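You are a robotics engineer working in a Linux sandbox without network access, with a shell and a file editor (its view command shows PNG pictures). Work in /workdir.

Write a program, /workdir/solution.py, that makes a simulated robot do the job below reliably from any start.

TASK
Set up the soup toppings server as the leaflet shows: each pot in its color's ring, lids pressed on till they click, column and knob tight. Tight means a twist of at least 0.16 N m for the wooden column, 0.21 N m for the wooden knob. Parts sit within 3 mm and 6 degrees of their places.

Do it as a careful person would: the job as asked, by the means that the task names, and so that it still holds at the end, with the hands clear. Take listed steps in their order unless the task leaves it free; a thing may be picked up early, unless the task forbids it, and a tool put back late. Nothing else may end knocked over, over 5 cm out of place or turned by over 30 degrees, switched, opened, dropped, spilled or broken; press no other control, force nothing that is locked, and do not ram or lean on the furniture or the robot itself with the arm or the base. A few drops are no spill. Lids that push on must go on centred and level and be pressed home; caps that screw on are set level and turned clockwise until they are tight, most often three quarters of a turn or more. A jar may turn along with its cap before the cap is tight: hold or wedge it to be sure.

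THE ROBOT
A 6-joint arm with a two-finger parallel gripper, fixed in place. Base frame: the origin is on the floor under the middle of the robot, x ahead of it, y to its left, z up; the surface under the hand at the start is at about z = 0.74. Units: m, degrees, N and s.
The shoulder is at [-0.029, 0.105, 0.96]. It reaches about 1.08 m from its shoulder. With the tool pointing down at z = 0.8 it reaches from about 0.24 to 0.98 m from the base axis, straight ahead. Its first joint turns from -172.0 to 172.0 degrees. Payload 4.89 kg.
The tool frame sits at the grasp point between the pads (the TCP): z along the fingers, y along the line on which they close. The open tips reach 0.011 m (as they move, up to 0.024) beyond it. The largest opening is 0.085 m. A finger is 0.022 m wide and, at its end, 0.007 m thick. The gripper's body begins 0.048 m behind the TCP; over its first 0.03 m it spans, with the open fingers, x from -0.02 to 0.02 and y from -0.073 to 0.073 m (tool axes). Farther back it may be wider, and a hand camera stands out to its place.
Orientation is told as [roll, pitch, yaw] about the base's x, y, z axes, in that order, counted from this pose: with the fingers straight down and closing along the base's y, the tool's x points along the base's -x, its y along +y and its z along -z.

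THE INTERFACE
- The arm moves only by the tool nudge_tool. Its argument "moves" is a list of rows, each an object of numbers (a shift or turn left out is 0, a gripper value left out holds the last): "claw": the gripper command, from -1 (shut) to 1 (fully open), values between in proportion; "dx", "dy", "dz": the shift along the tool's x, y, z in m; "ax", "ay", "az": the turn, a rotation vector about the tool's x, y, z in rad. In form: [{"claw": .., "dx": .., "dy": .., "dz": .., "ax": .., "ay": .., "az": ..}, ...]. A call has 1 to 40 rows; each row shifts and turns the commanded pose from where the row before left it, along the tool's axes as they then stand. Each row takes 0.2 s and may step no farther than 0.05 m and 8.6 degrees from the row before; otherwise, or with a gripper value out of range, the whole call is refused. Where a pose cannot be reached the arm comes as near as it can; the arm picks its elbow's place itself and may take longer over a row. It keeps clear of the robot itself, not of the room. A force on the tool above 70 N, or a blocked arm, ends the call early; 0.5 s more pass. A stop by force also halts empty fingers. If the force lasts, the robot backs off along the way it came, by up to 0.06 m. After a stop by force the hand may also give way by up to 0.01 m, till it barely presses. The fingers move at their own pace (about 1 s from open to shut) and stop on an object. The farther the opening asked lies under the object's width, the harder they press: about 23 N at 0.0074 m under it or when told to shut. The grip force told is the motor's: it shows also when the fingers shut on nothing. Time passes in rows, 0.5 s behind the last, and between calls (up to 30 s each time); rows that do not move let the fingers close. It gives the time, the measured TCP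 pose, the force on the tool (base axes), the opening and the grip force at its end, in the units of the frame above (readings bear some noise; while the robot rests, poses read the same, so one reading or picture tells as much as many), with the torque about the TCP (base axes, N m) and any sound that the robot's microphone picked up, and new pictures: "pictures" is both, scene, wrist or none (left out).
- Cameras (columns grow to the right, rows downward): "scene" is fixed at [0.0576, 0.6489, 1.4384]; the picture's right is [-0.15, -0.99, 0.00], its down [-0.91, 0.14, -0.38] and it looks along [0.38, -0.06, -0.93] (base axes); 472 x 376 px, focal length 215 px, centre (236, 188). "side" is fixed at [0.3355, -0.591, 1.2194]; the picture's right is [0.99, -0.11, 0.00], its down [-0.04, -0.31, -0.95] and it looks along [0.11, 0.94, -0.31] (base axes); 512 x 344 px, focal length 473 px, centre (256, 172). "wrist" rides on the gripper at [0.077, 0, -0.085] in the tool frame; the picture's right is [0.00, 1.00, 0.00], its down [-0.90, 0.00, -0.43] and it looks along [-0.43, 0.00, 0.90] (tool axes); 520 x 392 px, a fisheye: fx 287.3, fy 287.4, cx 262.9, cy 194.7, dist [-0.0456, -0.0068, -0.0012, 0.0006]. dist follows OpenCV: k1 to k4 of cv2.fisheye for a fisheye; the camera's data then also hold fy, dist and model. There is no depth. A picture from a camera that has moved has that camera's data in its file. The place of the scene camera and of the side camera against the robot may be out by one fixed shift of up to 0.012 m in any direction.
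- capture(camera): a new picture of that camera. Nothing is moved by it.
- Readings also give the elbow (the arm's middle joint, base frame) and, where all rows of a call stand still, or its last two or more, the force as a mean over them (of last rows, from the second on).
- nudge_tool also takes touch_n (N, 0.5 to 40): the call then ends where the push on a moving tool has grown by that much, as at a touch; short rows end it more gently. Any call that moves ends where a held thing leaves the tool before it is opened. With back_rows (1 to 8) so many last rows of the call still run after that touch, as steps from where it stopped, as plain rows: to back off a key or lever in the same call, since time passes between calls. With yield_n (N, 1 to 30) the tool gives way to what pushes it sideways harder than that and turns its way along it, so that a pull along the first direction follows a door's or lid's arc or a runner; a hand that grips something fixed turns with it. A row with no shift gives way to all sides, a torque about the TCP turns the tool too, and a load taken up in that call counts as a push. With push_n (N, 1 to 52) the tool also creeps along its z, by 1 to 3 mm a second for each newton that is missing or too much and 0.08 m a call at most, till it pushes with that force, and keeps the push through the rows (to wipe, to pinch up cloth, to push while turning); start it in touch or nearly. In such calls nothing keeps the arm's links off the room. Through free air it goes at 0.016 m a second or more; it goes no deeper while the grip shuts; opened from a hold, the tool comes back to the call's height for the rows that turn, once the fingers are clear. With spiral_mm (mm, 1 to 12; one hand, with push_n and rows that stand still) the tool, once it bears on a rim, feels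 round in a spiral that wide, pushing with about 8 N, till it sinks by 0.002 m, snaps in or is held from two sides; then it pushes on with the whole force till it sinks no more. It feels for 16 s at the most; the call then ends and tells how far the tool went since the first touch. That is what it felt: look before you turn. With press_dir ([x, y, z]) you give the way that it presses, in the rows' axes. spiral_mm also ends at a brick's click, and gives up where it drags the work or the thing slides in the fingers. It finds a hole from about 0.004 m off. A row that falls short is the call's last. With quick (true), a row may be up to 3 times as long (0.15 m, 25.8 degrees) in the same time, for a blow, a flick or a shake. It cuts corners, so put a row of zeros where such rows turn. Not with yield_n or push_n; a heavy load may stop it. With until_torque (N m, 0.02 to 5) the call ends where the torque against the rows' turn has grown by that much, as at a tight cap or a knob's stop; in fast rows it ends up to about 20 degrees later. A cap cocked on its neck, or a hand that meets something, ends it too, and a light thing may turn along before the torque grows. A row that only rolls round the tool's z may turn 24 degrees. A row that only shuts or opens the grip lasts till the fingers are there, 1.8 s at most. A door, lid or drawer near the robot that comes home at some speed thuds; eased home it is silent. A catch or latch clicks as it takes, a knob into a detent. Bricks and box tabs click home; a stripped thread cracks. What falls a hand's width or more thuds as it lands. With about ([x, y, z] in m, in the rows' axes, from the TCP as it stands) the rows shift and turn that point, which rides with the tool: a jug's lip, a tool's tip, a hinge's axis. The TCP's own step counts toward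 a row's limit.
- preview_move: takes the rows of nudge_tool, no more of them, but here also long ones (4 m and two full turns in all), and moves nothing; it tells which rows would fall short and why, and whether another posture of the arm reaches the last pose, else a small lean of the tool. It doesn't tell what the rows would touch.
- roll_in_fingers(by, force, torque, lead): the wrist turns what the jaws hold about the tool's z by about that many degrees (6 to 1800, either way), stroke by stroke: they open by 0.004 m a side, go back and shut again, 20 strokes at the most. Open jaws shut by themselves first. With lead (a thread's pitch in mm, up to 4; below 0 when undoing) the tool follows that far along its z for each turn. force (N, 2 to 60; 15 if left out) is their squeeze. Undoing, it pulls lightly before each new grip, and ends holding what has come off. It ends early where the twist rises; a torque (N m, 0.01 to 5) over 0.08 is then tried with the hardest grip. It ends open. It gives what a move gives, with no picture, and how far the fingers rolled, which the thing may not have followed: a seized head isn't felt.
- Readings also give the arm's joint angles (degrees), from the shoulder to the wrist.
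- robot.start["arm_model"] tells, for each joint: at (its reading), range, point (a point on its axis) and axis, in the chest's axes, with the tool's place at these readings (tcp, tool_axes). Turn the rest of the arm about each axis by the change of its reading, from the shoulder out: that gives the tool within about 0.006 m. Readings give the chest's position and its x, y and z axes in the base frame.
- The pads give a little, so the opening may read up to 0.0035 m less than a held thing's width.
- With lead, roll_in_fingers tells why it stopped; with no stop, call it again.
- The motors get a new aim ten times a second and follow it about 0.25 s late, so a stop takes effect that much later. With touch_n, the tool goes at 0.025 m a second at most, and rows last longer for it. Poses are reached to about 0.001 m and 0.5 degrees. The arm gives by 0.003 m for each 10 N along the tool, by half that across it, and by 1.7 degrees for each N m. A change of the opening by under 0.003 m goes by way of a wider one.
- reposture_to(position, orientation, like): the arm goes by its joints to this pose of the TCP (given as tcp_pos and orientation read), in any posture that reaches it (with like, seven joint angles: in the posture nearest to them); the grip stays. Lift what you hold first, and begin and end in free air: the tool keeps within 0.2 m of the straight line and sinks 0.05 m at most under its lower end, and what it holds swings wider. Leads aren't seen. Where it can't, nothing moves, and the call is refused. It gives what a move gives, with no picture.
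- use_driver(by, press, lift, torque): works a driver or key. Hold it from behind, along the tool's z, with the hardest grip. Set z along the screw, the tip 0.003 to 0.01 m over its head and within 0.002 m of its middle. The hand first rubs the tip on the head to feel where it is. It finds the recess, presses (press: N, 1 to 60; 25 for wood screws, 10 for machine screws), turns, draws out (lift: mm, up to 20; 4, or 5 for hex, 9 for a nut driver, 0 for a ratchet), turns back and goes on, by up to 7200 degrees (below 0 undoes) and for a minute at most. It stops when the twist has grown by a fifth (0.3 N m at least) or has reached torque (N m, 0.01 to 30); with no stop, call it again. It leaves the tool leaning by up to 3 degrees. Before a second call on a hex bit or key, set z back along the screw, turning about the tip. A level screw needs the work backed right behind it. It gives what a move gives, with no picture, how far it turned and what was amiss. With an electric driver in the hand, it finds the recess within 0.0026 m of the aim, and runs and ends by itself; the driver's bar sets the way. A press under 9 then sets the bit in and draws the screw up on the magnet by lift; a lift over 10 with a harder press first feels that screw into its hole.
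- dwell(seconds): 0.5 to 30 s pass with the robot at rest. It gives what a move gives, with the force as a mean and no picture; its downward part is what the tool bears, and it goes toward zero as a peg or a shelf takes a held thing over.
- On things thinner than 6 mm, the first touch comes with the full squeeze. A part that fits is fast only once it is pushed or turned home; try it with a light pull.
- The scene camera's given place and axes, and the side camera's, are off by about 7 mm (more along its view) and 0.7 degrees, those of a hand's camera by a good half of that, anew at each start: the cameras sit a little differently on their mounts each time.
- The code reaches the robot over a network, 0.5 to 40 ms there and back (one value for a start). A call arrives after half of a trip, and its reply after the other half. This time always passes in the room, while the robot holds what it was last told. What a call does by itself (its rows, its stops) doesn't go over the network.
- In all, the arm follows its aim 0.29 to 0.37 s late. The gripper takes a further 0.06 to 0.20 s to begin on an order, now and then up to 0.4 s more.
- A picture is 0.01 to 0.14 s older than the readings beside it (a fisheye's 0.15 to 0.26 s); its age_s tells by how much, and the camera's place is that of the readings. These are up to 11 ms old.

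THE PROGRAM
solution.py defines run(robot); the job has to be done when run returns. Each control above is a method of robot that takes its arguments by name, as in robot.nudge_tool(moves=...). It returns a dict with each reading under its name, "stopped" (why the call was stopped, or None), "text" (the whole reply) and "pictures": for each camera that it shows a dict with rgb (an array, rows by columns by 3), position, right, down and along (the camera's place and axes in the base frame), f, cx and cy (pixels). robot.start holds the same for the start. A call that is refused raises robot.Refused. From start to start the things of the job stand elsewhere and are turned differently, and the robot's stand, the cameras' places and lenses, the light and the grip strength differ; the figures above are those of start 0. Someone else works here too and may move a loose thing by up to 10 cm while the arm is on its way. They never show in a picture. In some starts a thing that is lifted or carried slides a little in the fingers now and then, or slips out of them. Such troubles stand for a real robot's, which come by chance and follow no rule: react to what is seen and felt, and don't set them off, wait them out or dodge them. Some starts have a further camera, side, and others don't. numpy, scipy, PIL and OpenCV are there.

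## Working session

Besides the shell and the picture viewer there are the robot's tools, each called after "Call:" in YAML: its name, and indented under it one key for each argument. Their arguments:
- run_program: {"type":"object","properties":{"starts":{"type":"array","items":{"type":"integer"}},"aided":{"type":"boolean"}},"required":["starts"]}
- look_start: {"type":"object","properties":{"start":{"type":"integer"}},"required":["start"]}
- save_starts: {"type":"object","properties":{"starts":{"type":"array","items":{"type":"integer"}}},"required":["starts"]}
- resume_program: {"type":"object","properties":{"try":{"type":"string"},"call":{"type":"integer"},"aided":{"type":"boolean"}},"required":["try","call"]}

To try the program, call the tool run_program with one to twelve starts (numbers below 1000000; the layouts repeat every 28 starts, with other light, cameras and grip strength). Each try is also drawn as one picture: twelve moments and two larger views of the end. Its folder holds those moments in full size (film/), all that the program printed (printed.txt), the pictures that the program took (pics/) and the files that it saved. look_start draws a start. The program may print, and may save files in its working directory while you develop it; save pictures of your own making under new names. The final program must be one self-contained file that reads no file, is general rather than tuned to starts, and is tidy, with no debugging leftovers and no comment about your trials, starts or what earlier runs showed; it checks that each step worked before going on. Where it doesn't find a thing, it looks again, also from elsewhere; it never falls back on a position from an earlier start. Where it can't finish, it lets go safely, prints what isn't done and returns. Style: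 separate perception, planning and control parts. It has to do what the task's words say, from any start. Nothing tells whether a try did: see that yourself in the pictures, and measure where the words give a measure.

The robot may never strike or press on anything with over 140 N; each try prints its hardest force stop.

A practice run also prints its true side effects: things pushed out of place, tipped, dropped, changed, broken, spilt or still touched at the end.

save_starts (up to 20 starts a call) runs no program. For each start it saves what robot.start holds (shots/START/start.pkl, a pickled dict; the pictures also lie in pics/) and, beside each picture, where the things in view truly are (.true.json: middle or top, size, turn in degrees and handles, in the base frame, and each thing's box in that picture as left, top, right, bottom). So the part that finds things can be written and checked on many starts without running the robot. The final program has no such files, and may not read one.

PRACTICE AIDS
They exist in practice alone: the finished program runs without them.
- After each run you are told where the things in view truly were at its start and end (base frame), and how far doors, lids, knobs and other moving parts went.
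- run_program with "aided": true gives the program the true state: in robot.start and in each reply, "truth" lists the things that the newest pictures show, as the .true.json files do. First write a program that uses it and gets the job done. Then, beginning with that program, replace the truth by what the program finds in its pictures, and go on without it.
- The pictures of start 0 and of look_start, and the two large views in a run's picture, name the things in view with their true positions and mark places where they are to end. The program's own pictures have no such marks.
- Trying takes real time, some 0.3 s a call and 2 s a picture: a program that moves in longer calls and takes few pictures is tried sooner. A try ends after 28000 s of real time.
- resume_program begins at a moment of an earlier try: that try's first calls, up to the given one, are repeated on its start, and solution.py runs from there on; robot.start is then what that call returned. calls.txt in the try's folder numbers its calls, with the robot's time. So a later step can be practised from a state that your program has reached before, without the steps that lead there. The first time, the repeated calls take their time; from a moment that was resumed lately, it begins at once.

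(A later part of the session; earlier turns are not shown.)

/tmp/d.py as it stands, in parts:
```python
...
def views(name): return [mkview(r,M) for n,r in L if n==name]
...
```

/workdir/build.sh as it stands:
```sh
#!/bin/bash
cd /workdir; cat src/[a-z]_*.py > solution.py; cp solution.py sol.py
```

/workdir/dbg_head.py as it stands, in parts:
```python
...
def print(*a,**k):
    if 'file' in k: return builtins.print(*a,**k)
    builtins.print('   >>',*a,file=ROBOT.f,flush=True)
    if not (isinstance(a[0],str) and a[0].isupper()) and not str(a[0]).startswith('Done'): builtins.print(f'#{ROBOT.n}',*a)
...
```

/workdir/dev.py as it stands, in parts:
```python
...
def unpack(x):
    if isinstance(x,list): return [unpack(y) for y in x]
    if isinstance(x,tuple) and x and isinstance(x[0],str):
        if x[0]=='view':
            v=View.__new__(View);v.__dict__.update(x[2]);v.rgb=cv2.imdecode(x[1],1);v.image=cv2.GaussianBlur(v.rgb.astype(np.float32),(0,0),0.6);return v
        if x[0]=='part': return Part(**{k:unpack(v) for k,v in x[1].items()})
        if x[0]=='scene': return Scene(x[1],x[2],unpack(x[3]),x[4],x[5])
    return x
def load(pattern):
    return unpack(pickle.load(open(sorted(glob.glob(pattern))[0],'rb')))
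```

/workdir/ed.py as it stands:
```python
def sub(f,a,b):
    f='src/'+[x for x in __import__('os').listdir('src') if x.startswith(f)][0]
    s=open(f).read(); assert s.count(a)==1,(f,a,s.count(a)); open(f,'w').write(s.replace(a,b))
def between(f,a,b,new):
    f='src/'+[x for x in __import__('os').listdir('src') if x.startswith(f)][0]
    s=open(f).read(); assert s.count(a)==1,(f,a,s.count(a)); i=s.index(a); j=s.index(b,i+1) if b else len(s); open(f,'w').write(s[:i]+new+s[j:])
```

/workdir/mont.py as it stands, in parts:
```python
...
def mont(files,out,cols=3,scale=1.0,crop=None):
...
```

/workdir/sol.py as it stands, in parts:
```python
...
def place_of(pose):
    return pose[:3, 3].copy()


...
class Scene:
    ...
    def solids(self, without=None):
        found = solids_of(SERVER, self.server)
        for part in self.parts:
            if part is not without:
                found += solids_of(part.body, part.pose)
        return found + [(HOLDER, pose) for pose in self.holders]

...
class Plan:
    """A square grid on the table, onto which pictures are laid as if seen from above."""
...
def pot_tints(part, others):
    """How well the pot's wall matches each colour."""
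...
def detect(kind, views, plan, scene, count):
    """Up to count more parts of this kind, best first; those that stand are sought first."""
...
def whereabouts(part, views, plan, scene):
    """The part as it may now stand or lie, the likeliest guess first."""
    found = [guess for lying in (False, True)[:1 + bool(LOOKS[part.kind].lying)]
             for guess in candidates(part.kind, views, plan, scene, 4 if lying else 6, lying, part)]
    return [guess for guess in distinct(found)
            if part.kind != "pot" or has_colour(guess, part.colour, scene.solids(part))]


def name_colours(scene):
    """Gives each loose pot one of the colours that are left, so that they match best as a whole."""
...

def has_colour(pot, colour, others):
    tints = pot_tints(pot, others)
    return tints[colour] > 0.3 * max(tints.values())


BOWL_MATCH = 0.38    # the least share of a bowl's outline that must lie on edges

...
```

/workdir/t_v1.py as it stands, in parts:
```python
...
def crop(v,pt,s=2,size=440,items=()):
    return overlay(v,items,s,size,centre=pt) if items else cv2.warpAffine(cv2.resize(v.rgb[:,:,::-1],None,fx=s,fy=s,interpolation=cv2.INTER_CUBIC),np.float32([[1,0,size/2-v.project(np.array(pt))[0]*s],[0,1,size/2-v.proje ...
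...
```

```bash
cd /workdir; cat src/m_task.py
```

```text
# ======================================================================================
# Task: handling the parts
# ======================================================================================

# Where a part is tried, one place after the other, if it does not go in at once; in units of its play.
SEARCH_PATTERN = [np.zeros(3)] + [r * heading(a) for r, first in ((1, 0), (2, 30))
                                  for a in first + np.array([0, 180, 60, 240, 120, 300])]


class Fitter(Lookout):
    """Takes a part, sets it in its place, and makes sure that it sits there."""

    ATTEMPTS = 6

    def install(self, part, seat_in_server):
        """Brings the part to its seat, which is given in the server's frame."""
        for _ in range(self.ATTEMPTS):
            try:
                turned = self.pick_up(part, self.scene.server @ seat_in_server)
                if not self.set_in(seat_in_server @ turned):
                    print(f"The {part.name} does not go in; taking it anew.")
                    self.put_aside()
                elif (part.kind == "lid" and self.arm.snapped) or self.check_seated(part):
                    return
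                else:
                    print(f"The {part.name} does not sit right; taking it again.")
            except Dropped:
                print(f"The {part.name} slipped out of the fingers; looking for it.")
                self.find_dropped(part, self.scene.server @ seat_in_server)
        raise Trouble(f"the {part.name} does not stay in its place")

    def find_dropped(self, part, seat):
        """Finds the part that has left the fingers; it may have come down on its seat, or back into its holder."""
        last, holders = place_of(self.arm.pose @ self.hold), self.scene.holders
        self.note_hold()
        self.arm.set_opening(HANDLING[part.kind].release)
        self.withdraw()
        if flat_distance(last, place_of(seat)) < 0.01:
            part.pose = raised(seat, HANDLING[part.kind].thread)
            if self.check_seated(part) or part.match > LOOKS[part.kind].match:
                part.placed = False
                return
        if part.kind == "spoon" and holders and flat_distance(last, place_of(holders[-1])) < 0.03:
            part.pose, part.in_holder = holders.pop(), True
        else:
            part.pose = shift(*last[:2], self.scene.table)
            self.search(part, last)

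    def pick_up(self, part, seat):
        """Takes the part so that it can go to its seat; returns how it will be turned there.

        Where no grip does that, the part is first stood, or else laid, on a clearing and taken anew.
        """
        for _ in range(5):
            grip = self.take(part, seat, "seat")
            if grip:
                return grip.turn
            for purpose in ("stand", "lay"):
                clearing = self.planner.choose_clearing(part, purpose)
                grip = self.take(part, clearing, purpose)
                if grip:
                    self.set_down(clearing, grip.turn)
                    break
            else:
                break
        raise Trouble(f"the {part.name} cannot be gripped where it is")

    def take(self, part, seat, purpose):
        """Grips and lifts the part; returns the grip, or None if none suits the seat."""
        shunned = []
        for _ in range(self.ATTEMPTS):
            grip = self.planner.choose_grip(part, seat, self.arm.pose, shunned, purpose)
            if grip and not self.inspect(part, grip):
                print(f"The {part.name} is not where it was; looking for it.")
                self.search(part, part.middle)
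                continue
            grip = self.planner.choose_grip(part, seat, self.arm.pose, shunned, purpose)
            if not grip:
                return None
            if self.grasp(part, part.pose @ grip.tool, grip.opening):
                self.note_taken(part, grip)
                if not (purpose == "seat" and self.is_on_thread(seat)):
                    self.arm.move(raised(self.arm.pose, LIFT), step=0.012)
                return grip
            shunned.append(self.arm.pose[:3, 1])
            if len(shunned) == 3:
                self.search(part, part.middle)
                shunned = []
        raise Trouble(f"the fingers get no hold on the {part.name}")

    def inspect(self, part, grip):
        """Measures the part from close by, on the way to the grip; returns whether it is still there."""
        if part.kind == "spoon" and not (part.in_holder or part.lying):
            return self.check_spoon(part)
        approach = part.pose @ grip.tool @ shift(z=-STANDOFF)
        if part.kind == "spoon" or part.lying or angle_between(approach[:3, 2], -UP) > 52:
            views = self.close_views(part)
        else:
            poses = self.planner.beside(approach, grip.opening, self.arm.pose), approach
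            wide = max(grip.opening, 0.06)
            views = [self.look_from(pose, wide if self.planner.is_free(pose, wide) else grip.opening)
                     for pose in poses if pose is not None]
        return self.confirm(part, views)

    def grasp(self, part, tool, opening):
        """Goes down to the tool pose and shuts the fingers; returns whether they hold the part."""
        arm, approach = self.arm, tool @ shift(z=-STANDOFF)
        self.travel(approach, opening)
        if not arm.move(tool @ shift(z=-0.005), step=0.005, touch_n=3):
            arm.settle(tool, within=0.0009, touch_n=4)
        if np.linalg.norm(place_of(arm.pose) - place_of(tool)) < (0.004 if part.lying else 0.0022):
            # A lying spoon is so thin that the fingertips must go right down to what it lies on.
            if part.lying and part.kind == "spoon" and arm.slide(-0.004 * UP, step=0.001, touch_n=2):
                arm.slide(0.001 * UP)
            if -0.004 < arm.set_opening(0) - HANDLING[part.kind].width < 0.003:
                return True
            arm.set_opening(opening)
        arm.move(approach, step=0.015)
        return False

    def note_taken(self, part, grip):
        """Notes how the part sits in the fingers, which have centred it."""
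        off = apply(inverse(self.arm.pose), place_of(part.pose @ grip.tool))
        self.note_hold(part, moved(inverse(grip.tool), off * (1, 0, 1)))
        self.scene.vacate(part)

    def is_on_thread(self, seat):
        """Whether the held part is one that screws on, and stands on its stud."""
        handling = HANDLING[self.held.kind]
        near = flat_distance(place_of(self.arm.pose @ self.hold), place_of(seat)) < 0.005
        return handling.tight > 0 and near and self.gap_over(seat) < handling.entry

    def hover(self, seat, height):
        """Brings the held part over the seat and measures how it sits in the fingers; returns the view."""
        view = self.look_from(raised(seat, height) @ inverse(self.hold))
        if self.held.kind != "spoon":
            self.hold = measure_hold(self.held, self.hold, view)
        return view

    def gap_over(self, seat):
        return (self.arm.pose @ self.hold)[2, 3] - seat[2, 3]

    def sink(self, seat, force=3.0):
        """Lowers the held part till it meets something; returns how far over the seat it then is."""
        self.arm.slide(-(max(self.gap_over(seat), 0) + 0.002 + 0.0004 * force) * UP, touch_n=force)
        return self.gap_over(seat)

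    def aim_at(self, seat, height):
        self.arm.settle(raised(seat, height) @ inverse(self.hold), point=place_of(self.hold), touch_n=5)

    def set_down(self, clearing, turned):
        """Sets the held part down on a free place, turned as given; an upright spoon goes into a holder."""
        part, place = self.held, clearing @ turned
        self.hover(place, HANDLING[part.kind].entry + HOVER)
        if part.kind == "spoon" and tilt_of(place) < 45:
            if not self.insert(place):
                raise Trouble("the spoon does not go into a holder")
            self.scene.holders = [pose for pose in self.scene.holders if pose is not clearing]
            part.in_holder = True
        else:
            self.aim_at(place, 0.005)
            self.sink(place)
        self.let_go(place)
        if part.lying:
            part.pose = clearing
            self.search(part, place_of(clearing))

    def put_aside(self):
        """Sets the held part down on a free place."""
        clearing = self.planner.choose_clearing(self.held)
        turned = self.planner.choose_turn(self.held, self.hold, clearing)
        if turned is None:
            raise Trouble(f"there is no place to set the {self.held.name} down")
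        self.set_down(clearing, turned)

    def let_go(self, pose):
        """Opens the fingers and draws the hand back; the part is left at the given pose."""
        part = self.held
        part.pose = pose
        self.note_hold()
        self.arm.set_opening(HANDLING[part.kind].release)
        self.withdraw()

    def withdraw(self):
        clear = self.arm.pose @ shift(z=-STANDOFF)
        if self.arm.move(clear, step=0.018):
            self.arm.move(clear, step=0.018)

    def set_in(self, seat_in_server):
        """Sets the held part into its seat, fastens it as it needs, and lets go; returns whether it went in."""
        part, handling = self.held, HANDLING[self.held.kind]
        if not (self.is_on_thread(self.scene.server @ seat_in_server) or self.bring_in(seat_in_server)):
            return False
        seat = part.pose = self.scene.server @ seat_in_server
        if handling.tight:
            self.screw_down(seat)
        if part.kind == "lid" and not self.arm.snapped:
            self.sink(seat, force=12.0)
        self.let_go(seat)
        if part.kind == "lid":
            self.press_home(part)
        part.placed = True
        return True

    def bring_in(self, seat_in_server):
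        """Takes the held part to its seat, wherever the server now stands, and into it; returns whether it is in."""
        handling, misses = HANDLING[self.held.kind], 0
        for _ in range(5):
            seat = self.scene.server @ seat_in_server
            if not self.check_server(self.hover(seat, handling.entry + HOVER)):
                continue
            if self.insert(seat):
                return True
            self.arm.move(raised(self.arm.pose, HOVER), step=0.012)
            misses += 1
            if misses == 2:
                break
        return False

    def insert(self, seat):
        """Lowers the held part into its seat, feeling for the way in; returns whether it got there."""
        arm, handling = self.arm, HANDLING[self.held.kind]
        arm.sounds = ""
        for offset in SEARCH_PATTERN:
            self.aim_at(moved(seat, handling.play * offset), handling.entry + 0.003)
            unloaded = arm.force()
            gap = self.sink(seat)
            if gap > handling.entry - 0.0025 and handling.tight:
                arm.run_rows([{}, {}, {}], push_n=8, spiral_mm=3)
                gap = self.gap_over(seat)
                if gap > handling.entry - 0.0025 and self.thread_holds(unloaded):
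                    return True
            if gap < handling.entry - 0.0025:
                break
        else:
            return False
        for _ in range(6):
            if gap < handling.thread + 0.0013 or arm.snapped:
                break
            aside = (arm.force() - unloaded) * (1, 1, 0)
            arm.slide(0.0003 * aside * min(1.0, 3.0 / np.linalg.norm(aside)) + 0.0005 * UP)
            gap = self.sink(seat)
        return gap < handling.thread + 0.003 or arm.snapped or handling.tight > 0 or self.is_well_in(seat)

    def is_well_in(self, seat):
        """Whether the held part, which has met something early, is so far in that it may be let go."""
        entry = HANDLING[self.held.kind].entry
        if self.held.kind == "spoon":
            return self.gap_over(seat) < entry - 0.006
        self.hold = measure_hold(self.held, self.hold, self.arm.view())
        pose = self.arm.pose @ self.hold
        return (self.gap_over(seat) < entry - 0.0025 and tilt_of(pose) < 6
                and flat_distance(place_of(pose), place_of(seat)) < 0.003)

    def thread_holds(self, unloaded):
        """Whether the thread has taken the part that is pressed onto it; that is tried with a light pull."""
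        self.arm.slide(0.005 * UP, step=0.001)
        if (self.arm.force() - unloaded)[2] > -4:
            return False
        self.arm.slide(-0.003 * UP, step=0.001)
        return True

    def press_home(self, lid):
        """Unless the lid has clicked, presses it with both fingertips on its rim till it does."""
        arm, opening = self.arm, 0.04
        tips = shift(z=lid.shape.height) @ POINTING_DOWN @ shift(z=-fingertip_reach(opening))
        tools = [tool for tool in lid.pose @ TURNS @ tips if arm.kinematics.reaches(raised(tool, 0.03))]
        nearest = sorted(tools, key=lambda tool: abs(arm.kinematics.roll(tool) - arm.kinematics.roll(arm.pose)))
        for tool, force in zip(nearest[::12], (25, 32, 38)):
            if arm.snapped:
                return
            self.travel(raised(tool, 0.03), opening)
            arm.settle(raised(tool, 0.013), within=0.001)
            arm.slide(-(0.016 + 0.0004 * force) * UP, touch_n=force)
            self.withdraw()
        if not arm.snapped:
            print("A lid was pressed hard but no click was heard.")

    def check_seated(self, part):
        """Whether pictures show the part on its seat; if not, its pose is the measured one."""
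        if part.kind == "spoon":
            part.placed = self.check_spoon(part)
            return part.placed
        seat, others = part.pose, self.scene.solids(part)
        part.views = [self.arm.view()]
        for stops in ([(40, -10, 0, 0.24)], [(-40, -10, 0, 0.24)], []):
            pose, match = measure_seated(part, seat, part.views, others)
            off = place_of(pose) - place_of(seat)
            print("SEATED", part.name, np.round(off * 1000, 1), round(match, 2))
            upright = part.kind != "pot" or not part.strayed or roughness(pose, part.views[:1], []) >= ROUGH
            if upright and match > LOOKS[part.kind].match and np.hypot(*off[:2]) < 0.0028 and off[2] < 0.0018:
                return True
            part.views += self.look_at(part.middle, stops)
        seen = measure(part, part.views, others)
        part.pose, part.match, part.placed = seen.pose, seen.match, False
        return False

    def regrip(self, part, angle):
        """Takes the standing part anew, upright, so that the hand can roll by as much of the angle as may be."""
        arm = self.arm
        tool = self.planner.choose_stroke(part, angle)
        arm.set_opening(HANDLING[part.kind].width + 0.014)
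        arm.roll(arm.kinematics.roll(tool) - arm.kinematics.roll(arm.pose))
        arm.settle(tool, within=0.0005)
        unloaded = arm.twist(2)
        if abs(arm.set_opening(0) - HANDLING[part.kind].width) > 0.004:
            raise Trouble(f"the fingers get no hold on the {part.name}")
        self.hold = inverse(arm.pose) @ part.pose
        return unloaded

    def screw_down(self, seat):
        """Turns the held part down its thread, stroke by stroke, and then tight."""
        arm, part, handling = self.arm, self.held, HANDLING[self.held.kind]
        turned, stops = 0.0, 0
        for stroke in range(14):
            part.pose = raised(seat, max(handling.thread - turned / 360 * THREAD_PITCH, 0))
            if stroke or angle_between(arm.pose[:3, 2], -UP) > 2:
                self.regrip(part, 360)
                arm.slide(-THREAD_PITCH * UP)
            before = arm.kinematics.roll(arm.pose)
            stops = stops + 1 if arm.roll(self.planner.roll_room(part, arm.pose, 360), until_torque=0.1) else 0
            turned += arm.kinematics.roll(arm.pose) - before
            if stops > (0 if turned > 0.5 * 360 * handling.thread / THREAD_PITCH else 2):
                part.pose = seat
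                if self.tighten(part):
                    return
        raise Trouble(f"the {part.name} does not get tight")

    def tighten(self, part):
        """Twists in small steps till the wrist feels well over the twist that makes the part tight."""
        arm, tight = self.arm, HANDLING[part.kind].tight
        unloaded, twists, most = self.regrip(part, 180), [0.0, 0.0], 0.0
        arm.roll(90, pace=3, until_torque=tight)
        while most < 1.6 * tight and len(twists) < 32:
            arm.roll(2.5)
            twists.append(arm.twist(1) - unloaded)
            most = max(most, np.mean(twists[-3:]))
        print("TIGHT", part.name, round(most, 3), round(unloaded, 3), np.round(twists[2:], 2))
        return most > tight + 0.05

    def label_error(self, pot, ring):
        """Measures where the pot stands in its ring; returns by how much its label is turned from the leaflet's way."""
        seat, others = self.scene.server @ ring, self.scene.solids(pot)
        ahead = yaw_of(seat) + 90 - self.bearing_of(pot.middle)
        for asides in ((-55, 55), (180,), (0,)):
            yaws = sorted((wrap(ahead + aside) for aside in asides), key=abs)
            pot.views += self.look_at(pot.middle, [(yaw, -15, 0, 0.2) for yaw in yaws])
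            pose, _ = measure_seated(pot, seat, pot.views, others, rise=0.0)
            offset = place_of(pose) - place_of(seat)
            pot.pose = moved(seat, offset * min(0.7, RING_PLAY / (np.linalg.norm(offset) + 1e-9)))
            pose, margin = read_label(pot, pot.views, others)
            if margin > 3:
                break
        print("LABEL", pot.name, round(wrap(yaw_of(pose) - yaw_of(seat)), 1), round(margin, 1), len(pot.views), np.round(offset * 1000, 1))
        pot.views = []
        return wrap(yaw_of(pose) - yaw_of(seat)) if margin > 1 else 0.0

    def face_label_ahead(self, pot, ring):
        """Turns a pot in its ring till its label faces the way that the leaflet shows."""
        handling = HANDLING[pot.kind]
        for _ in range(4):
            error = self.label_error(pot, ring)
            if abs(error) < 3.5:
                return
            tool = self.planner.choose_stroke(pot, error)
            if self.grasp(pot, tool, handling.width + np.mean(handling.spare)):
                self.arm.roll(self.planner.roll_room(pot, tool, error), pace=10)
                self.arm.set_opening(handling.release)
                self.withdraw()
            if not self.check_seated(pot):
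                self.install(pot, ring)


# ======================================================================================
# Task: the leaflet's steps
# ======================================================================================

class Assembly(Fitter):
    """The steps of the leaflet, in its order."""

    def easiest(self, kind, seat_of):
        """Of the loose parts of this kind, the one that can be gripped best."""
        def cost(part):
            grip = self.planner.choose_grip(part, self.scene.server @ seat_of(part), self.arm.pose)
            return grip.cost if grip else np.inf

        self.need_all(kind)
        return min(self.scene.loose(kind), key=cost)

    def set_pots(self):
        def ring_of(pot):
            return RING_PLACES[list(HUES).index(pot.colour)]

        for _ in range(COUNTS["pot"]):
            pot = self.easiest("pot", ring_of)
            self.install(pot, ring_of(pot))
            self.face_label_ahead(pot, ring_of(pot))

    def press_on_lids(self):
        for pot in self.scene.all_of("pot"):
            seat = inverse(self.scene.server) @ raised(pot.pose, LID_SEAT)
            self.install(self.easiest("lid", lambda _: seat), seat)

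    def stack(self, kind):
        self.need_all(kind)
        self.install(self.scene.all_of(kind)[0], shift(z=STACK_SEATS[kind]))

    def set_spoons(self):
        for socket in SOCKET_PLACES:
            spoon = self.easiest("spoon", lambda _: socket)
            for _ in range(3):
                self.install(spoon, socket)
                if abs(wrap(yaw_of(spoon.pose) - yaw_of(self.scene.server))) < 5:
                    break

    def steps(self):
        return [("finding the parts", self.survey),
                ("the pots in their rings", self.set_pots),
                ("the lids on the pots", self.press_on_lids),
                ("the column", lambda: self.stack("column")),
                ("the dish", lambda: self.stack("dish")),
                ("the knob", lambda: self.stack("knob")),
                ("the spoons in their sockets", self.set_spoons)]

    def stand_clear(self):
        """Sets down whatever is in the hand, and takes the hand up and away from the server."""
        try:
            if self.held and not self.is_on_thread(self.held.pose):
                self.put_aside()
        except Trouble:
            self.arm.carrying = False
            self.sink(shift(z=self.scene.table))
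        if self.held:
            self.let_go(self.arm.pose @ self.hold)
        self.travel(self.high_pose(0.42, self.bearing_of(place_of(self.scene.server))))


def run(robot):
    job = Assembly(Arm(robot))
    steps = job.steps()
    for done, (name, step) in enumerate(steps):
        try:
            step()
        except (Trouble, robot.Refused) as trouble:
            print(f"Stopped: {trouble}. Not done: {', '.join(name for name, _ in steps[done:])}.")
            break
        print(f"Done: {name}.")
    try:
        job.stand_clear()
    except (Trouble, robot.Refused) as trouble:
        print(f"The hand could not be taken clear: {trouble}.")
```

```bash
cd /workdir; cat dbg_head.py variant.py; cat dev.py t_v1.py t_v7.py tr.sh pr.sh
```

```text
# ---- development wrapper
import pickle, time, traceback
class LogRobot:
    def __init__(s,r): s.r=r; s.start=r.start; s.Refused=r.Refused; s.n=0; s.f=open('trace.txt','w'); s.pics=0; s.truth={}; s.t0=time.time()
    def __getattr__(s,name):
        def f(**kw):
            import sys
            d=getattr(s.r,name)(**kw); s.n+=1
            fr=sys._getframe(1); st=[]
            while fr and fr.f_code.co_name not in ('run','_run'):
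                st.append(fr.f_code.co_name); fr=fr.f_back
            st=[x for x in st if x not in('call','run_rows','<lambda>','<listcomp>')][:4][::-1]
            o={k:v for k,v in kw.items() if k not in('moves','pictures')}
            if d.get('pictures'):
                s.pics+=1
                for t in (d.get('truth') or {}).get('things',[]) if isinstance(d.get('truth'),dict) else d.get('truth') or []: s.truth[t['name']]=t
            print(f"#{s.n} t{d['t']} W{time.time()-s.t0:.0f} {'>'.join(st)} r{len(kw.get('moves',[]))} {o if o else ''} {d['tcp_pos']} {d['orientation']} F{d.get('mean force',d['force'])} T{d['ft_torque']} w{d['gripper_width']}",'PIC' if d.get('pictures') else '',(d['stopped'] or '').split(';')[0].replace('the force on the tool changed by as much as was asked','touch'),d.get('heard') or '',file=s.f,flush=True)
            return d
        return f
import builtins
def print(*a,**k):
    if 'file' in k: return builtins.print(*a,**k)
    builtins.print('   >>',*a,file=ROBOT.f,flush=True)
    if not (isinstance(a[0],str) and a[0].isupper()) and not str(a[0]).startswith('Done'): builtins.print(f'#{ROBOT.n}',*a)
def dump(name,*things):
    import zlib
    def pack(x):
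        if isinstance(x,View): return ('view',cv2.imencode('.png',x.rgb)[1],{k:v for k,v in x.__dict__.items() if k not in('rgb','image','free')})
        if isinstance(x,Part): return ('part',{k:pack(v) for k,v in x.__dict__.items()})
        if isinstance(x,Scene): return ('scene',x.server,x.leaflet,[pack(dataclasses.replace(p,views=[])) for p in x.parts],x.holders,x.clearings)
        if isinstance(x,list): return [pack(y) for y in x]
        return x
    pickle.dump([pack(t) for t in things],open(f'd{ROBOT.n:04d}_{name}.pkl','wb'))
_examine=examine
def examine(part,views,scene):
    dump('examine',part,views,scene); s=_examine(part,views,scene)
    print('EXAMINE',part.name,np.round(place_of(part.pose),4),'NONE' if s is None else f'{np.round((place_of(s.pose)-place_of(part.pose))*1000,1)} t{tilt_of(s.pose):.0f} m{s.match:.2f}')
    return s
_measure_hold=measure_hold
def measure_hold(part,hold,view):
    dump('hold',part,hold,view); h=_measure_hold(part,hold,view)
    print('HOLD',part.name,np.round((place_of(h)-place_of(hold))*1000,1),f'{angle_between(h[:3,2],hold[:3,2]):.1f}')
    return h
_detect=detect
def detect(kind,views,plan,scene,count):
    if kind=='pot' or len(scene.parts)>=17 and kind!='knob' or any(p.placed for p in scene.parts): dump('detect_'+kind,views,scene,None)
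    f=_detect(kind,views,plan,scene,count)
    print('DETECT',kind,count,[f'{np.round(place_of(p.pose),3)} t{tilt_of(p.pose):.0f} m{p.match:.2f}' for p in f])
    return f
_whereabouts=whereabouts
def whereabouts(part,views,plan,scene):
    dump('where_'+part.kind,views,scene,[p is part for p in scene.parts].index(True),plan.xy.mean((0,1)),ROBOT.truth)
    f=_whereabouts(part,views,plan,scene)
    print('WHERE',part.name,[f'{np.round(p.middle,3)} t{tilt_of(p.pose):.0f} m{p.match:.2f}' for p in f])
    return f
_measure_seated=measure_seated
def measure_seated(part,seat,views,others,**k):
    dump('seated',part,seat,views); return _measure_seated(part,seat,views,others,**k)
_choose=Planner.choose_grip
def _choose_grip(self,part,seat,present,shunned=(),purpose='seat'):
    import sys
    g=_choose(self,part,seat,present,shunned,purpose)
    if sys._getframe(1).f_code.co_name=='take': print('GRIP',part.name,purpose,g and f'cost {g.cost:.1f} pitch {angle_between(g.tool[:3,2],-UP):.0f} open {g.opening:.3f} turn {yaw_of(g.turn):.0f}')
    return g
Planner.choose_grip=_choose_grip
_run=run
def run(robot):
    global ROBOT
    ROBOT=LogRobot(robot)
    try: _run(ROBOT)
    except Exception: builtins.print(traceback.format_exc()[-1200:])
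    builtins.print(f'calls {ROBOT.n} pics {ROBOT.pics} cpu {time.process_time():.0f} wall {time.time()-ROBOT.t0:.0f} mem {__import__('resource').getrusage(0).ru_maxrss//1024}')
DUMP=dump

import os, resource
RNG=np.random.default_rng(int(time.time()*1000)%100000)
DROPS=[]
_bring=Fitter.bring_in
def _bring_in(self,seat):
    """Lets the part go on the way to the server, as a slip would."""
    if self.held.kind in DROPS:
        DROPS.remove(self.held.kind); a=self.arm; h=HANDLING[self.held.kind]
        goal=raised(self.scene.server@seat,h.entry+HOVER)@inverse(self.hold)
        corners=self.planner.route(a.pose,goal,a.opening,self.held,self.hold)
        way=np.concatenate([a.kinematics.line(p,q,0.045,8.0)[1:] for p,q in zip([a.pose]+corners,corners)])
        far=[i for i,p in enumerate(way) if flat_distance(place_of(p@self.hold),place_of(self.scene.server))>NEAR]
        k=int(RNG.integers(0,max(far)+1)) if far and NEAR>0.1 else (max(far) if far else 0)
        rows=[]
        for i,ch in enumerate(np.linalg.inv(np.r_[[a.pose],way[:-1]])@way):
            rows.append(dict(zip(("dx","dy","dz","ax","ay","az"),map(float,np.r_[place_of(ch),Rotation.from_matrix(ch[:3,:3]).as_rotvec()]))))
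        rows[max(k-1,0)]['claw']=a.claw(h.width+0.012)
        a.carrying=False
        a.run_rows(rows[:k+3])
        print('Dropped',self.held.name,k,len(rows),np.round(place_of(a.pose),3))
        raise Dropped('test')
    return _bring(self,seat)
Fitter.bring_in=_bring_in
_install=Fitter.install
def _safe(self,part,seat):
    try: _install(self,part,seat)
    except Trouble as t:
        print('Gave up:',t); self.stand_clear(); self.scene.parts.remove(part); COUNTS[part.kind]-=1; part.placed=False
Fitter.install=_safe
def _steps(self):
    global NEAR
    here=np.round(self.arm.robot.start['tcp_pos'],3)
    v=VARIANT.get(STARTS[np.argmin(np.linalg.norm(HOMES-here,axis=1))],'C')
    NEAR=0.09 if v.endswith('!') else 0.19; v=v.strip('!')
    def ring_of(pot): return RING_PLACES[list(HUES).index(pot.colour)]
    def few_pots(n=2,lids=True):
        for _ in range(n):
            pot=self.easiest('pot',ring_of)
            self.install(pot,ring_of(pot))
            if not (pot.placed and lids): continue
            seat=inverse(self.scene.server)@raised(pot.pose,LID_SEAT)
            self.install(self.easiest('lid',lambda _:seat),seat)
    def spoons():
        for socket in SOCKET_PLACES: self.install(self.easiest("spoon", lambda _: socket), socket)
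    all=_all_steps(self)
    if v=='b': DROPS.extend(['column','column','dish','knob','knob'])
    if v=='c': DROPS.extend(['spoon']*4)
    if v=='a': DROPS.extend(['pot']*4+['lid']*2)
    return dict(A=[all[0],('few',few_pots)],B=[all[0]]+all[3:6],C=[all[0],all[6]],
      a=[all[0],('few',few_pots)],b=[all[0],('few',lambda:few_pots(1,False))]+all[3:6],c=[all[0],('spoons',spoons)])[v]
_all_steps=Assembly.steps
Assembly.steps=_steps
from sol import *
import pickle, json, glob
from mont import mont
R0=np.diag([-1.,1,-1])
def toolpose(r): return frame(r['tcp_pos'],Rotation.from_euler('xyz',r['orientation'],degrees=True).as_matrix()@R0)
def mkview(r,mount=None): return View(r['pictures']['wrist'],toolpose(r),r['gripper_width'],mount)
def overlay(view,items,scale=3,size=None,others=(),centre=None):
    im=cv2.resize(view.rgb[:,:,::-1],None,fx=scale,fy=scale,interpolation=cv2.INTER_CUBIC)
    allp=[]
    for body,pose in items:
        p,_=visible_edges(body,pose,view,others,0.002)
        uv=(view.project(p)+0.5)*scale-0.5; allp.append(uv)
        for u in uv: cv2.circle(im,(int(u[0]*16),int(u[1]*16)),10,(255,255,0),-1,cv2.LINE_AA,4)
    if size:
        allp=np.concatenate(allp)
        c=(allp.min(0)+allp.max(0))/2 if len(allp) else (view.project(place_of(items[0][1]))*scale)
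        if centre is not None: c=view.project(np.array(centre,float))*scale
        M=np.float32([[1,0,int(size/2-c[0])],[0,1,int(size/2-c[1])]])
        im=cv2.warpAffine(im,M,(size,size))
    return im
def fit_dims(make,x0,views,sig,blurs=(2,1.5,1,0.7,0.7),**kw):
    """make(x)->(body,pose). dims through numeric derivative of unfiltered edge points"""
    x=np.array(x0,float);sig=np.array(sig,float)
    for blur in blurs:
        N=np.diag(1/sig**2);data=[]
        body,pose=make(x)
        for v in views:
            p,t=visible_edges(body,pose,v,(),0.0015)
            if len(p)<4: continue
            pr=EdgeProbe(v,p,t,np.ceil(2.5*blur+1),kw.get('contrast',10))
            def allpts(b,po):
                return np.concatenate([apply(po@l,s.edges(apply(inverse(po@l),v.eye),0.0015)[0]) for s,l in b if s.rims or s.sides])
            from scipy.spatial import cKDTree
            J=[]
            for i in range(len(x)):
                y=x.copy();y[i]+=1e-3;q=allpts(*make(y));_,j=cKDTree(q).query(p)
                J.append(np.clip(np.sum((q[j]-p)*pr.gain,1)/1e-3,-10,10))
            data.append((pr,np.array(J).T))
        ch=np.zeros(len(x))
        for _ in range(15):
            A=N.copy();b=-(x-x0)/sig**2
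            for pr,J in data:
                t,w=pr.pull(J@ch,blur);A+=(J.T*w)@J/2;b+=(J.T*w)@t/2
            ch=np.linalg.solve(A,b)
        x=x+ch
    return x,np.sqrt(np.diag(np.linalg.inv(A)))
def truth(s):
    th={}
    for c in ['scene','side','wrist']:
        for t in json.load(open(f'shots/{s%28}/pics/000_{c}.true.json'))['things']: th[(t['name'],tuple(t['centre']))]=t
    return list(th.values())
SURV=[1,2,3,4,5,6,7,8,9,10,11,12,15,16,19,21]
def survey(s,mount=None):
    log=pickle.load(open(glob.glob(f'runs/01[12]_start{s}/log.pkl')[0],'rb'))
    return [mkview(d,mount) for n,k,d in log if d.get('pictures')]
def tpose(t):
    return shift(*t['centre'])@turn('z',t['yaw'])
def tserver(s):
    t=[t for t in truth(s) if 'server' in t['name']][0]
    return shift(*t['centre'][:2],.762)@turn('z',t['yaw'])
def mstr(m): return f"{np.round(m[:3,3]*1000,1)} {np.round(np.degrees(Rotation.from_matrix(m[:3,:3]).as_rotvec()),2)}"
np.set_printoptions(suppress=True,linewidth=200,precision=4)
def unpack(x):
    if isinstance(x,list): return [unpack(y) for y in x]
    if isinstance(x,tuple) and x and isinstance(x[0],str):
        if x[0]=='view':
            v=View.__new__(View);v.__dict__.update(x[2]);v.rgb=cv2.imdecode(x[1],1);v.image=cv2.GaussianBlur(v.rgb.astype(np.float32),(0,0),0.6);return v
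        if x[0]=='part': return Part(**{k:unpack(v) for k,v in x[1].items()})
        if x[0]=='scene': return Scene(x[1],x[2],unpack(x[3]),x[4],x[5])
    return x
def load(pattern):
    return unpack(pickle.load(open(sorted(glob.glob(pattern))[0],'rb')))
from dev import *
def crop(v,pt,s=2,size=440,items=()):
    return overlay(v,items,s,size,centre=pt) if items else cv2.warpAffine(cv2.resize(v.rgb[:,:,::-1],None,fx=s,fy=s,interpolation=cv2.INTER_CUBIC),np.float32([[1,0,size/2-v.project(np.array(pt))[0]*s],[0,1,size/2-v.project(np.array(pt))[1]*s]]),(size,size))
if __name__=='__main__':
    ims=[]
    part,views,scene=load('runs/018_start7/d0278_examine.pkl')
    for v in views: ims.append(crop(v,part.middle,1.6,items=[(part.body,part.pose)]))
    part,hold,view=load('runs/018_start7/d0286_hold.pkl')
    ims.append(overlay(view,[(part.body,view.tool@hold)],1,440,centre=place_of(view.tool@hold)))
    for r,t in (('018_start10',(0.413,0.648,0.753)),('018_start12',(0.254,0.689,0.753))):
        vs,sc,wo=load(f'runs/{r}/d005*_detect_spoon.pkl')
        for v in vs[:3 if r.endswith('0') else 2]: ims.append(crop(v,t,3))
    mont(ims,'v/v1.png',4)
from t_v1 import *
import time,sys
ims=[]
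for f in sorted(glob.glob('runs/01[78]_start*/d*_detect_*.pkl')):
    raw=pickle.load(open(f,'rb'))
    if raw[2] is None: continue
    vs,sc,wo=unpack(raw)
    part=min([p for p in sc.parts if p.kind==wo.kind and p.colour==wo.colour],key=lambda p:np.abs(p.pose-wo.pose).sum())
    plan=Plan(part.middle,0.2) if len(vs)<=4 else Plan(place_of(sc.server),0.72)
    t0=time.time(); g=whereabouts(part,vs,plan,sc)
    print(f[5:],len(vs),f'{time.time()-t0:.0f}s',[f'{np.round(p.middle,3)} t{tilt_of(p.pose):.0f} m{p.match:.2f}' for p in g],flush=True)
    if g and g[0].lying: ims.append(crop(g[0].views[0],g[0].middle,3,350,items=[(g[0].body,g[0].pose)]))
mont(ims,'v/v1.png',5)
#!/bin/bash
# tr.sh run_start from to : compact trace
awk -v a=$2 -v b=$3 '/^#/{n=substr($1,2)+0} n>=a&&n<=b' runs/$1/trace.txt | sed -E "s/ t[0-9.]+ W[0-9]+ / /; s/[a-z_]+>([a-z_]+>[a-z_]+>[a-z_]+) /\1 /; s/, /,/g; s/\{'([a-z_]+)': ([0-9.]+)\}/\1=\2/; s/stopped in row/row/; s/ +/ /g; s/>move//; s/ r[0-9]+ / /" | cut -c1-${4:-190}
#!/bin/bash
# pr.sh run_start from to [width] : printed lines with call numbers
awk '/^#/{n=substr($1,2)+0} />>/&&n>='$2'&&n<='$3'{print n, $0}' runs/$1/trace.txt | sed 's/np.float[0-9]*//g; s/array//g; s/, dtype=float32//g; s/   >> //; s/  */ /g' | grep -v " LYING\| SERVER\| HOLDS" | cut -c1-${4:-170}
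```

```bash
cd /workdir; cat > t_c1.py <<'E'
from t_v1 import *
ims=[]
for f in sorted(glob.glob('runs/01[789]_start*/d00[0-9][0-9]_detect_pot.pkl')):
    raw=pickle.load(open(f,'rb'))
    vs,sc,wo=unpack(raw)
    if sc.parts: continue
    plan=Plan(place_of(sc.server),0.72)
    sc.parts+=detect('pot',vs,plan,sc,6)
    name_colours(sc)
    out=[]
    for c in ('red','purple','orange','yellow'):
        p=[p for p in sc.parts if p.colour==c]
        if not p: continue
        t=pot_tints(p[0],sc.solids(p[0]))
        out.append(c[0]+':'+' '.join(f'{t[k]:.2f}' for k in ('red','purple','orange','yellow')))
        if c in('red','purple') and len(ims)<40: ims.append(crop(p[0].views[0],p[0].middle,3,160))
    print(f[5:17],' | '.join(out),flush=True)
mont(ims,'v/v1.png',10)
E
time python3 - < t_c1.py 2>&1 | grep -v LYING
```

```text
017_start13/ r:0.71 0.03 0.35 0.00 | p:0.37 0.23 0.03 0.00 | o:0.12 0.01 0.98 0.19 | y:0.00 0.00 0.18 0.94
017_start14/ r:0.74 0.03 0.32 0.01 | p:0.34 0.25 0.11 0.00 | o:0.12 0.01 0.98 0.19 | y:0.01 0.00 0.29 0.84
017_start17/ r:0.70 0.03 0.37 0.01 | p:0.30 0.27 0.02 0.00 | o:0.12 0.01 0.97 0.19 | y:0.02 0.00 0.39 0.74
017_start18/ r:0.69 0.03 0.38 0.01 | p:0.11 0.57 0.01 0.00 | o:0.12 0.01 0.96 0.20 | y:0.01 0.00 0.26 0.86
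017_start2/d r:0.49 0.02 0.62 0.03 | p:0.33 0.29 0.09 0.00 | o:0.09 0.01 0.92 0.26 | y:0.00 0.00 0.14 0.97
017_start20/ r:0.55 0.02 0.55 0.02 | p:0.34 0.28 0.03 0.00 | o:0.12 0.01 0.96 0.20 | y:0.00 0.00 0.16 0.96
017_start21/ r:0.54 0.02 0.56 0.02 | p:0.13 0.55 0.01 0.00 | o:0.12 0.01 0.94 0.21 | y:0.01 0.00 0.30 0.83
017_start22/ r:0.63 0.02 0.45 0.01 | p:0.43 0.22 0.10 0.01 | o:0.11 0.01 0.96 0.21 | y:0.00 0.00 0.18 0.93
017_start23/ r:0.67 0.03 0.40 0.01 | p:0.27 0.26 0.00 0.00 | o:0.15 0.01 0.99 0.14 | y:0.01 0.00 0.37 0.76
017_start24/ r:0.74 0.03 0.32 0.00 | p:0.09 0.58 0.01 0.00 | o:0.12 0.01 0.98 0.19 | y:0.01 0.00 0.24 0.89
017_start25/ r:0.71 0.03 0.36 0.01 | p:0.17 0.38 0.01 0.00 | o:0.11 0.01 0.96 0.22 | y:0.01 0.00 0.29 0.84
017_start26/ r:0.73 0.03 0.34 0.01 | o:0.13 0.01 0.99 0.17 | y:0.01 0.00 0.22 0.91
018_start1/d r:0.67 0.03 0.41 0.01 | p:0.08 0.43 0.06 0.12 | o:0.09 0.01 0.91 0.26 | y:0.01 0.00 0.22 0.90
018_start10/ r:0.71 0.03 0.35 0.01 | p:0.10 0.41 0.04 0.01 | o:0.11 0.01 0.95 0.22 | y:0.00 0.00 0.16 0.96
018_start12/ r:0.76 0.03 0.30 0.00 | p:0.03 0.67 0.00 0.00 | o:0.11 0.01 0.92 0.23 | y:0.00 0.00 0.18 0.94
018_start14/ r:0.74 0.03 0.32 0.01 | p:0.34 0.26 0.10 0.00 | o:0.12 0.01 0.98 0.19 | y:0.01 0.00 0.28 0.84
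018_start4/d r:0.67 0.03 0.41 0.01 | p:0.04 0.63 0.00 0.00 | o:0.14 0.01 0.99 0.17 | y:0.00 0.00 0.17 0.94
018_start7/d r:0.70 0.03 0.37 0.01 | p:0.22 0.32 0.01 0.00 | o:0.15 0.01 0.99 0.15 | y:0.01 0.00 0.27 0.84
019_start10/ r:0.71 0.03 0.36 0.01 | p:0.10 0.42 0.05 0.01 | o:0.11 0.01 0.95 0.22 | y:0.00 0.00 0.16 0.96
019_start12/ r:0.76 0.03 0.30 0.00 | p:0.03 0.68 0.00 0.00 | o:0.11 0.01 0.92 0.23 | y:0.00 0.00 0.18 0.94
019_start14/ r:0.76 0.03 0.30 0.00 | p:0.34 0.25 0.11 0.01 | o:0.12 0.01 0.98 0.19 | y:0.01 0.00 0.25 0.87
019_start2/d r:0.49 0.02 0.63 0.03 | p:0.34 0.29 0.10 0.01 | o:0.09 0.01 0.92 0.26 | y:0.00 0.00 0.14 0.97
019_start5/d r:0.55 0.02 0.55 0.02 | p:0.13 0.43 0.00 0.00 | o:0.15 0.01 0.95 0.18 | y:0.00 0.00 0.16 0.96
019_start9/d r:0.74 0.03 0.32 0.00 | p:0.51 0.15 0.14 0.01 | o:0.13 0.01 0.97 0.19 | y:0.01 0.00 0.27 0.86
real	3m32.643s
user	3m29.717s
sys	0m7.383s
```

View /workdir/v/v1.png

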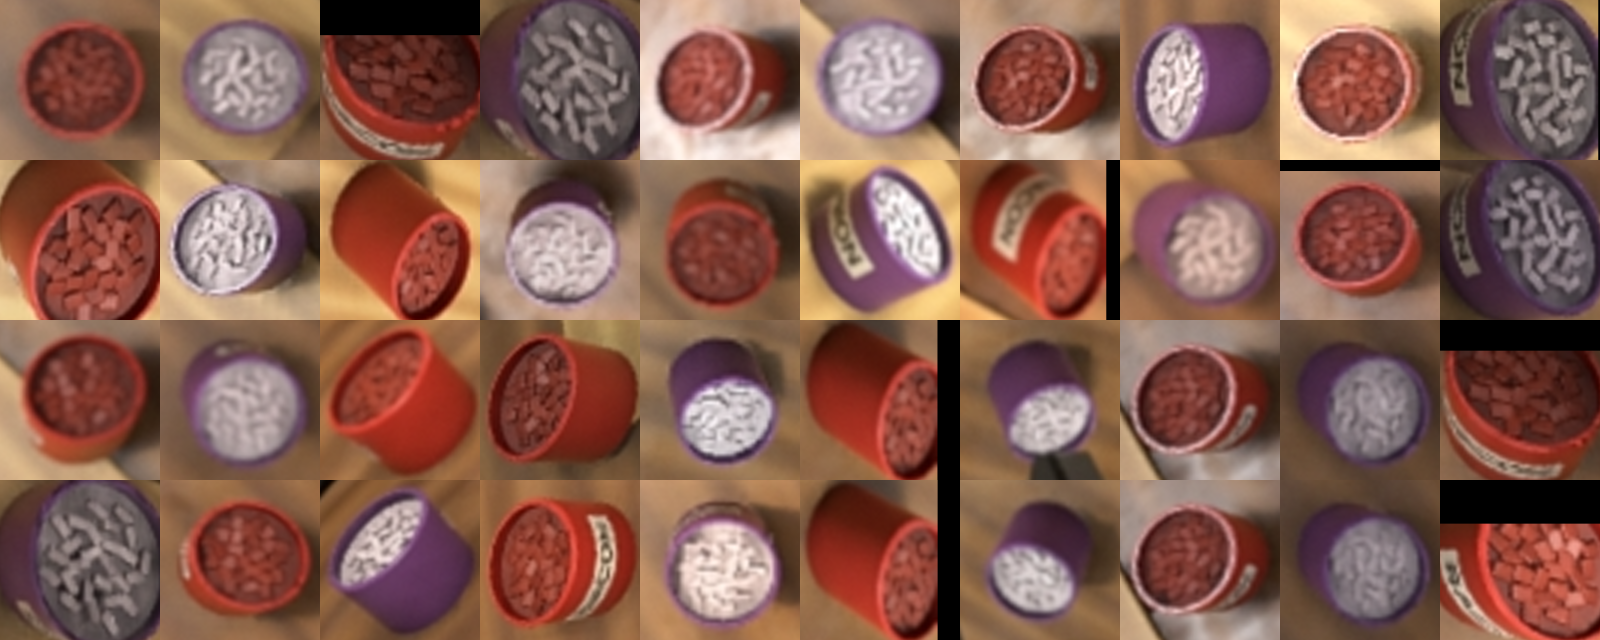

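```bash
cd /workdir; python3 - <<'E'
from ed import *
sub('e_','''            if part.kind != "pot" or has_colour(guess, part.colour, scene.solids(part))]''','''            if part.kind != "pot" or pot_tints(guess, scene.solids(part))[part.colour] > 0.05]''')
between('e_','def has_colour','BOWL_MATCH = 0.38','')
E
./build.sh; ./tr.sh 019_start12 150 200 200 | tail -70; tail -20 runs/019_start12/printed.txt; ls runs/019_start12 | tr '\n' ' '
```

```text
#150 sweep>look_from>view [0.7177,0.174,0.9607] [0.1,0.1,49.7] F[-0.01,-0.22,-0.06] T[0.0,-0.01,-0.02] w0.0853 PIC 
#151 look_from>travel [0.7589,0.3876,0.9596] [0.0,0.0,63.7] F[-0.9,0.1,-0.8] T[0.04,0.0,-0.02] w0.0853 
#152 sweep>look_from>view [0.759,0.3874,0.9598] [0.0,-0.1,63.7] F[-0.22,0.25,0.01] T[0.01,0.01,0.03] w0.0853 PIC 
#153 look_from>travel [0.7597,0.3865,0.9598] [0.0,-0.1,63.7] F[0.0,-0.4,-0.9] T[0.02,0.0,0.03] w0.0853 
#154 look_from>travel [0.6172,0.572,0.9596] [-0.1,-0.2,80.9] F[0.0,0.1,-0.2] T[0.0,-0.01,0.0] w0.0853 
#155 sweep>look_from>view [0.6175,0.5717,0.9597] [-0.1,-0.2,80.9] F[0.22,0.02,-0.02] T[-0.01,-0.01,-0.01] w0.0853 PIC 
#156 look_from>travel [0.6182,0.5724,0.9593] [-0.1,-0.2,80.9] F[-0.4,-0.5,0.9] T[0.0,0.01,0.01] w0.0853 
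#157 look_from>travel [0.254,0.7746,0.9597] [-0.1,0.4,110.7] F[-0.4,-0.2,0.5] T[0.01,0.03,0.01] w0.0853 
#158 sweep>look_from>view [0.2542,0.7745,0.9598] [-0.1,0.4,110.7] F[-0.03,-0.04,0.07] T[-0.01,-0.01,0.02] w0.0853 PIC 
#159 look_from>travel [0.0221,0.7975,0.9617] [0.0,-0.2,128.1] F[1.2,0.1,-0.1] T[-0.02,-0.01,0.01] w0.0853 
#160 sweep>look_from>view [0.0225,0.7974,0.9619] [0.0,-0.2,128.1] F[0.37,-0.3,-0.01] T[0.01,0.02,0.01] w0.0853 PIC 
#161 look_from>travel [-0.1358,0.653,0.9606] [0.3,-0.1,142.0] F[-0.3,0.2,0.4] T[0.0,0.0,0.02] w0.0853 
#162 sweep>look_from>view [-0.1355,0.6531,0.9605] [0.3,-0.1,142.0] F[0.02,-0.05,0.32] T[0.02,0.0,0.02] w0.0853 PIC 
#163 look_from>travel [-0.0578,0.4342,0.9579] [-0.3,-0.1,139.8] F[-0.7,0.5,-0.2] T[-0.02,0.02,0.0] w0.0853 
#164 sweep>look_from>view [-0.0579,0.4344,0.9579] [-0.2,0.0,139.8] F[0.21,0.14,0.26] T[-0.02,-0.01,-0.02] w0.0853 PIC 
#165 look_from>travel [0.1782,0.433,0.9598] [0.4,-0.1,109.9] F[-0.6,0.0,-0.6] T[-0.01,-0.03,0.01] w0.0853 
#166 sweep>look_from>view [0.1783,0.4329,0.9599] [0.3,0.0,110.0] F[0.05,-0.12,0.01] T[0.02,0.01,-0.01] w0.0853 PIC 
 >> LYING [(array([0.277,0.694],dtype=float32),np.float64(0.44)),(array([0.297,0.659],dtype=float32),np.float64(0.38)),(array([-0.09 , 1.079],dtype=float32),np.float64(0.3)),(array([-0.023, 1.149],dty
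 >> WHERE spoon ['[0.276 0.695 0.751] t85 m0.51']
#167 look_from>travel [0.2719,0.6992,0.9621] [0.1,-15.1,-52.6] F[1.1,0.2,0.4] T[0.0,0.03,-0.04] w0.0853 
#168 look_from>travel [0.2717,0.6998,0.8495] [0.0,-15.1,-52.6] F[0.2,0.3,-0.1] T[0.01,0.02,0.0] w0.0853 
#169 look_at>look_from>view [0.2718,0.6998,0.8496] [0.0,-15.1,-52.6] F[0.31,-0.09,0.0] T[0.02,0.0,0.01] w0.0853 PIC 
#170 look_from>travel [0.2534,0.5814,0.8821] [1.0,5.2,59.3] F[0.6,0.5,-0.3] T[-0.02,-0.01,0.02] w0.0853 
#171 look_from>travel [0.3031,0.6893,0.8827] [0.2,-14.6,167.6] F[-0.7,0.5,0.1] T[0.0,-0.01,-0.06] w0.0853 
#172 look_at>look_from>view [0.303,0.6893,0.8828] [0.2,-14.6,167.5] F[0.04,0.13,0.15] T[0.0,-0.03,-0.02] w0.0853 PIC 
#173 look_from>travel [0.2753,0.6889,0.8505] [0.1,-15.3,87.5] F[0.6,1.0,-0.5] T[-0.02,0.04,-0.02] w0.0853 
#174 look_at>look_from>view [0.2753,0.6889,0.8503] [0.1,-15.3,87.6] F[-0.06,-0.01,-0.18] T[-0.05,0.0,-0.02] w0.0853 PIC 
 >> EXAMINE spoon [0.2409 0.7409 0.7468] [ 2.8 -1.5 0.5] t86 m0.35
 >> INBOWL 0.48 [-4.7 0. 0. ]
 >> GRIP spoon seat cost 10.6 pitch 40 open 0.032 turn 0
#175 look_from>travel [0.2728,0.7013,0.8514] [0.0,-15.1,-53.7] F[0.2,0.2,0.1] T[0.01,0.02,0.0] w0.0853 
#176 look_from>travel [0.2718,0.6998,0.8496] [0.0,-15.0,-53.6] F[0.4,-0.3,0.1] T[0.0,-0.01,-0.04] w0.0853 
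#177 look_at>look_from>view [0.2718,0.6999,0.8496] [0.0,-15.0,-53.6] F[0.01,0.16,0.25] T[0.03,0.0,-0.01] w0.0853 PIC 
#178 look_from>travel [0.2502,0.5798,0.8816] [0.6,5.1,57.8] F[0.2,0.0,0.0] T[0.03,-0.02,0.01] w0.0853 
#179 look_from>travel [0.3014,0.6902,0.8818] [0.1,-14.9,166.3] F[0.4,0.4,-0.2] T[0.0,0.0,-0.01] w0.0853 
#180 look_at>look_from>view [0.3013,0.6902,0.8819] [0.1,-14.9,166.2] F[-0.14,0.01,-0.07] T[-0.02,0.02,0.03] w0.0853 PIC 
#181 look_from>travel [0.2759,0.6891,0.8496] [0.2,-15.3,85.9] F[0.5,0.0,-0.1] T[0.03,0.0,0.01] w0.0853 
#182 look_at>look_from>view [0.2759,0.6889,0.8495] [0.2,-15.3,86.0] F[-0.18,0.07,0.29] T[-0.03,-0.02,0.0] w0.0853 PIC 
 >> EXAMINE spoon [0.242 0.7416 0.7472] [ 1.9 -0.8 3.6] t89 m0.30
 >> INBOWL 0.58 [-2.7 -1.3 0. ]
 >> GRIP spoon seat cost 11.1 pitch 40 open 0.032 turn 0
#183 grasp>travel [0.3188,0.6375,0.8206] [0.0,48.3,-54.5] F[-0.3,-0.5,0.1] T[-0.01,0.0,-0.02] w0.0317 
#184 take>grasp touch_n=3 [0.2877,0.6772,0.777] [-0.7,48.7,-55.4] F[-0.5,0.1,0.2] T[0.03,0.05,0.03] w0.0317 
#185 grasp>settle touch_n=4 [0.2875,0.6796,0.774] [0.1,48.7,-54.3] F[-0.7,0.1,-0.7] T[0.02,-0.01,0.01] w0.0317 
#186 take>grasp>slide touch_n=2 [0.2876,0.6795,0.7717] [0.0,48.7,-54.4] F[-0.5,-0.9,0.7] T[0.01,0.01,0.0] w0.0317 row 5: touch 
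#187 take>grasp>slide [0.2876,0.6795,0.7727] [0.1,48.7,-54.3] F[0.4,0.6,-0.6] T[-0.01,-0.02,-0.02] w0.0317 
#188 take>grasp>set_opening [0.2876,0.6796,0.7728] [0.0,48.2,-54.4] F[0.07,0.08,-0.09] T[0.0,-0.02,-0.01] w0.0088 
#189 pick_up>take [0.2873,0.6794,0.8073] [0.0,48.2,-54.4] F[-0.1,-0.1,-0.6] T[-0.01,0.01,-0.04] w0.0088 
    step()
    ~~~~^^
  File "solution.py", line 2468, in spoons
    for socket in SOCKET_PLACES: self.install(self.easiest("spoon", lambda _: socket), socket)
                                 ~~~~~~~~~~~~^^^^^^^^^^^^^^^^^^^^^^^^^^^^^^^^^^^^^^^^^^^^^^^^^
  File "solution.py", line 2450, in _safe
    try: _install(self,part,seat)
         ~~~~~~~~^^^^^^^^^^^^^^^^
  File "solution.py", line 1914, in install
    if not self.set_in(seat_in_server @ turned):
           ~~~~~~~~~~~^^^^^^^^^^^^^^^^^^^^^^^^^
  File "solution.py", line 2086, in set_in
    if not (self.is_on_thread(self.scene.server @ seat_in_server) or self.bring_in(seat_in_server)):
                                                                     ~~~~~~~~~~~~~^^^^^^^^^^^^^^^^
  File "solution.py", line 2435, in _bring_in
    way=np.concatenate([a.kinematics.line(p,q,0.045,8.0)[1:] for p,q in zip([a.pose]+corners,corners)])
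                                                                            ~~~~~~~~^~~~~~~~
TypeError: can only concatenate list (not "NoneType") to list

calls 189 pics 66 cpu 206 wall 899 mem 373
calls.txt d0037_detect_pot.pkl d0041_examine.pkl d0057_where_spoon.pkl d0065_examine.pkl d0073_examine.pkl d0092_where_spoon.pkl d0100_examine.pkl d0108_examine.pkl d0127_where_spoon.pkl d0135_examine.pkl d0143_examine.pkl d0166_where_spoon.pkl d0174_examine.pkl d0182_examine.pkl film film.png pics printed.txt solution.py trace.txt 
```

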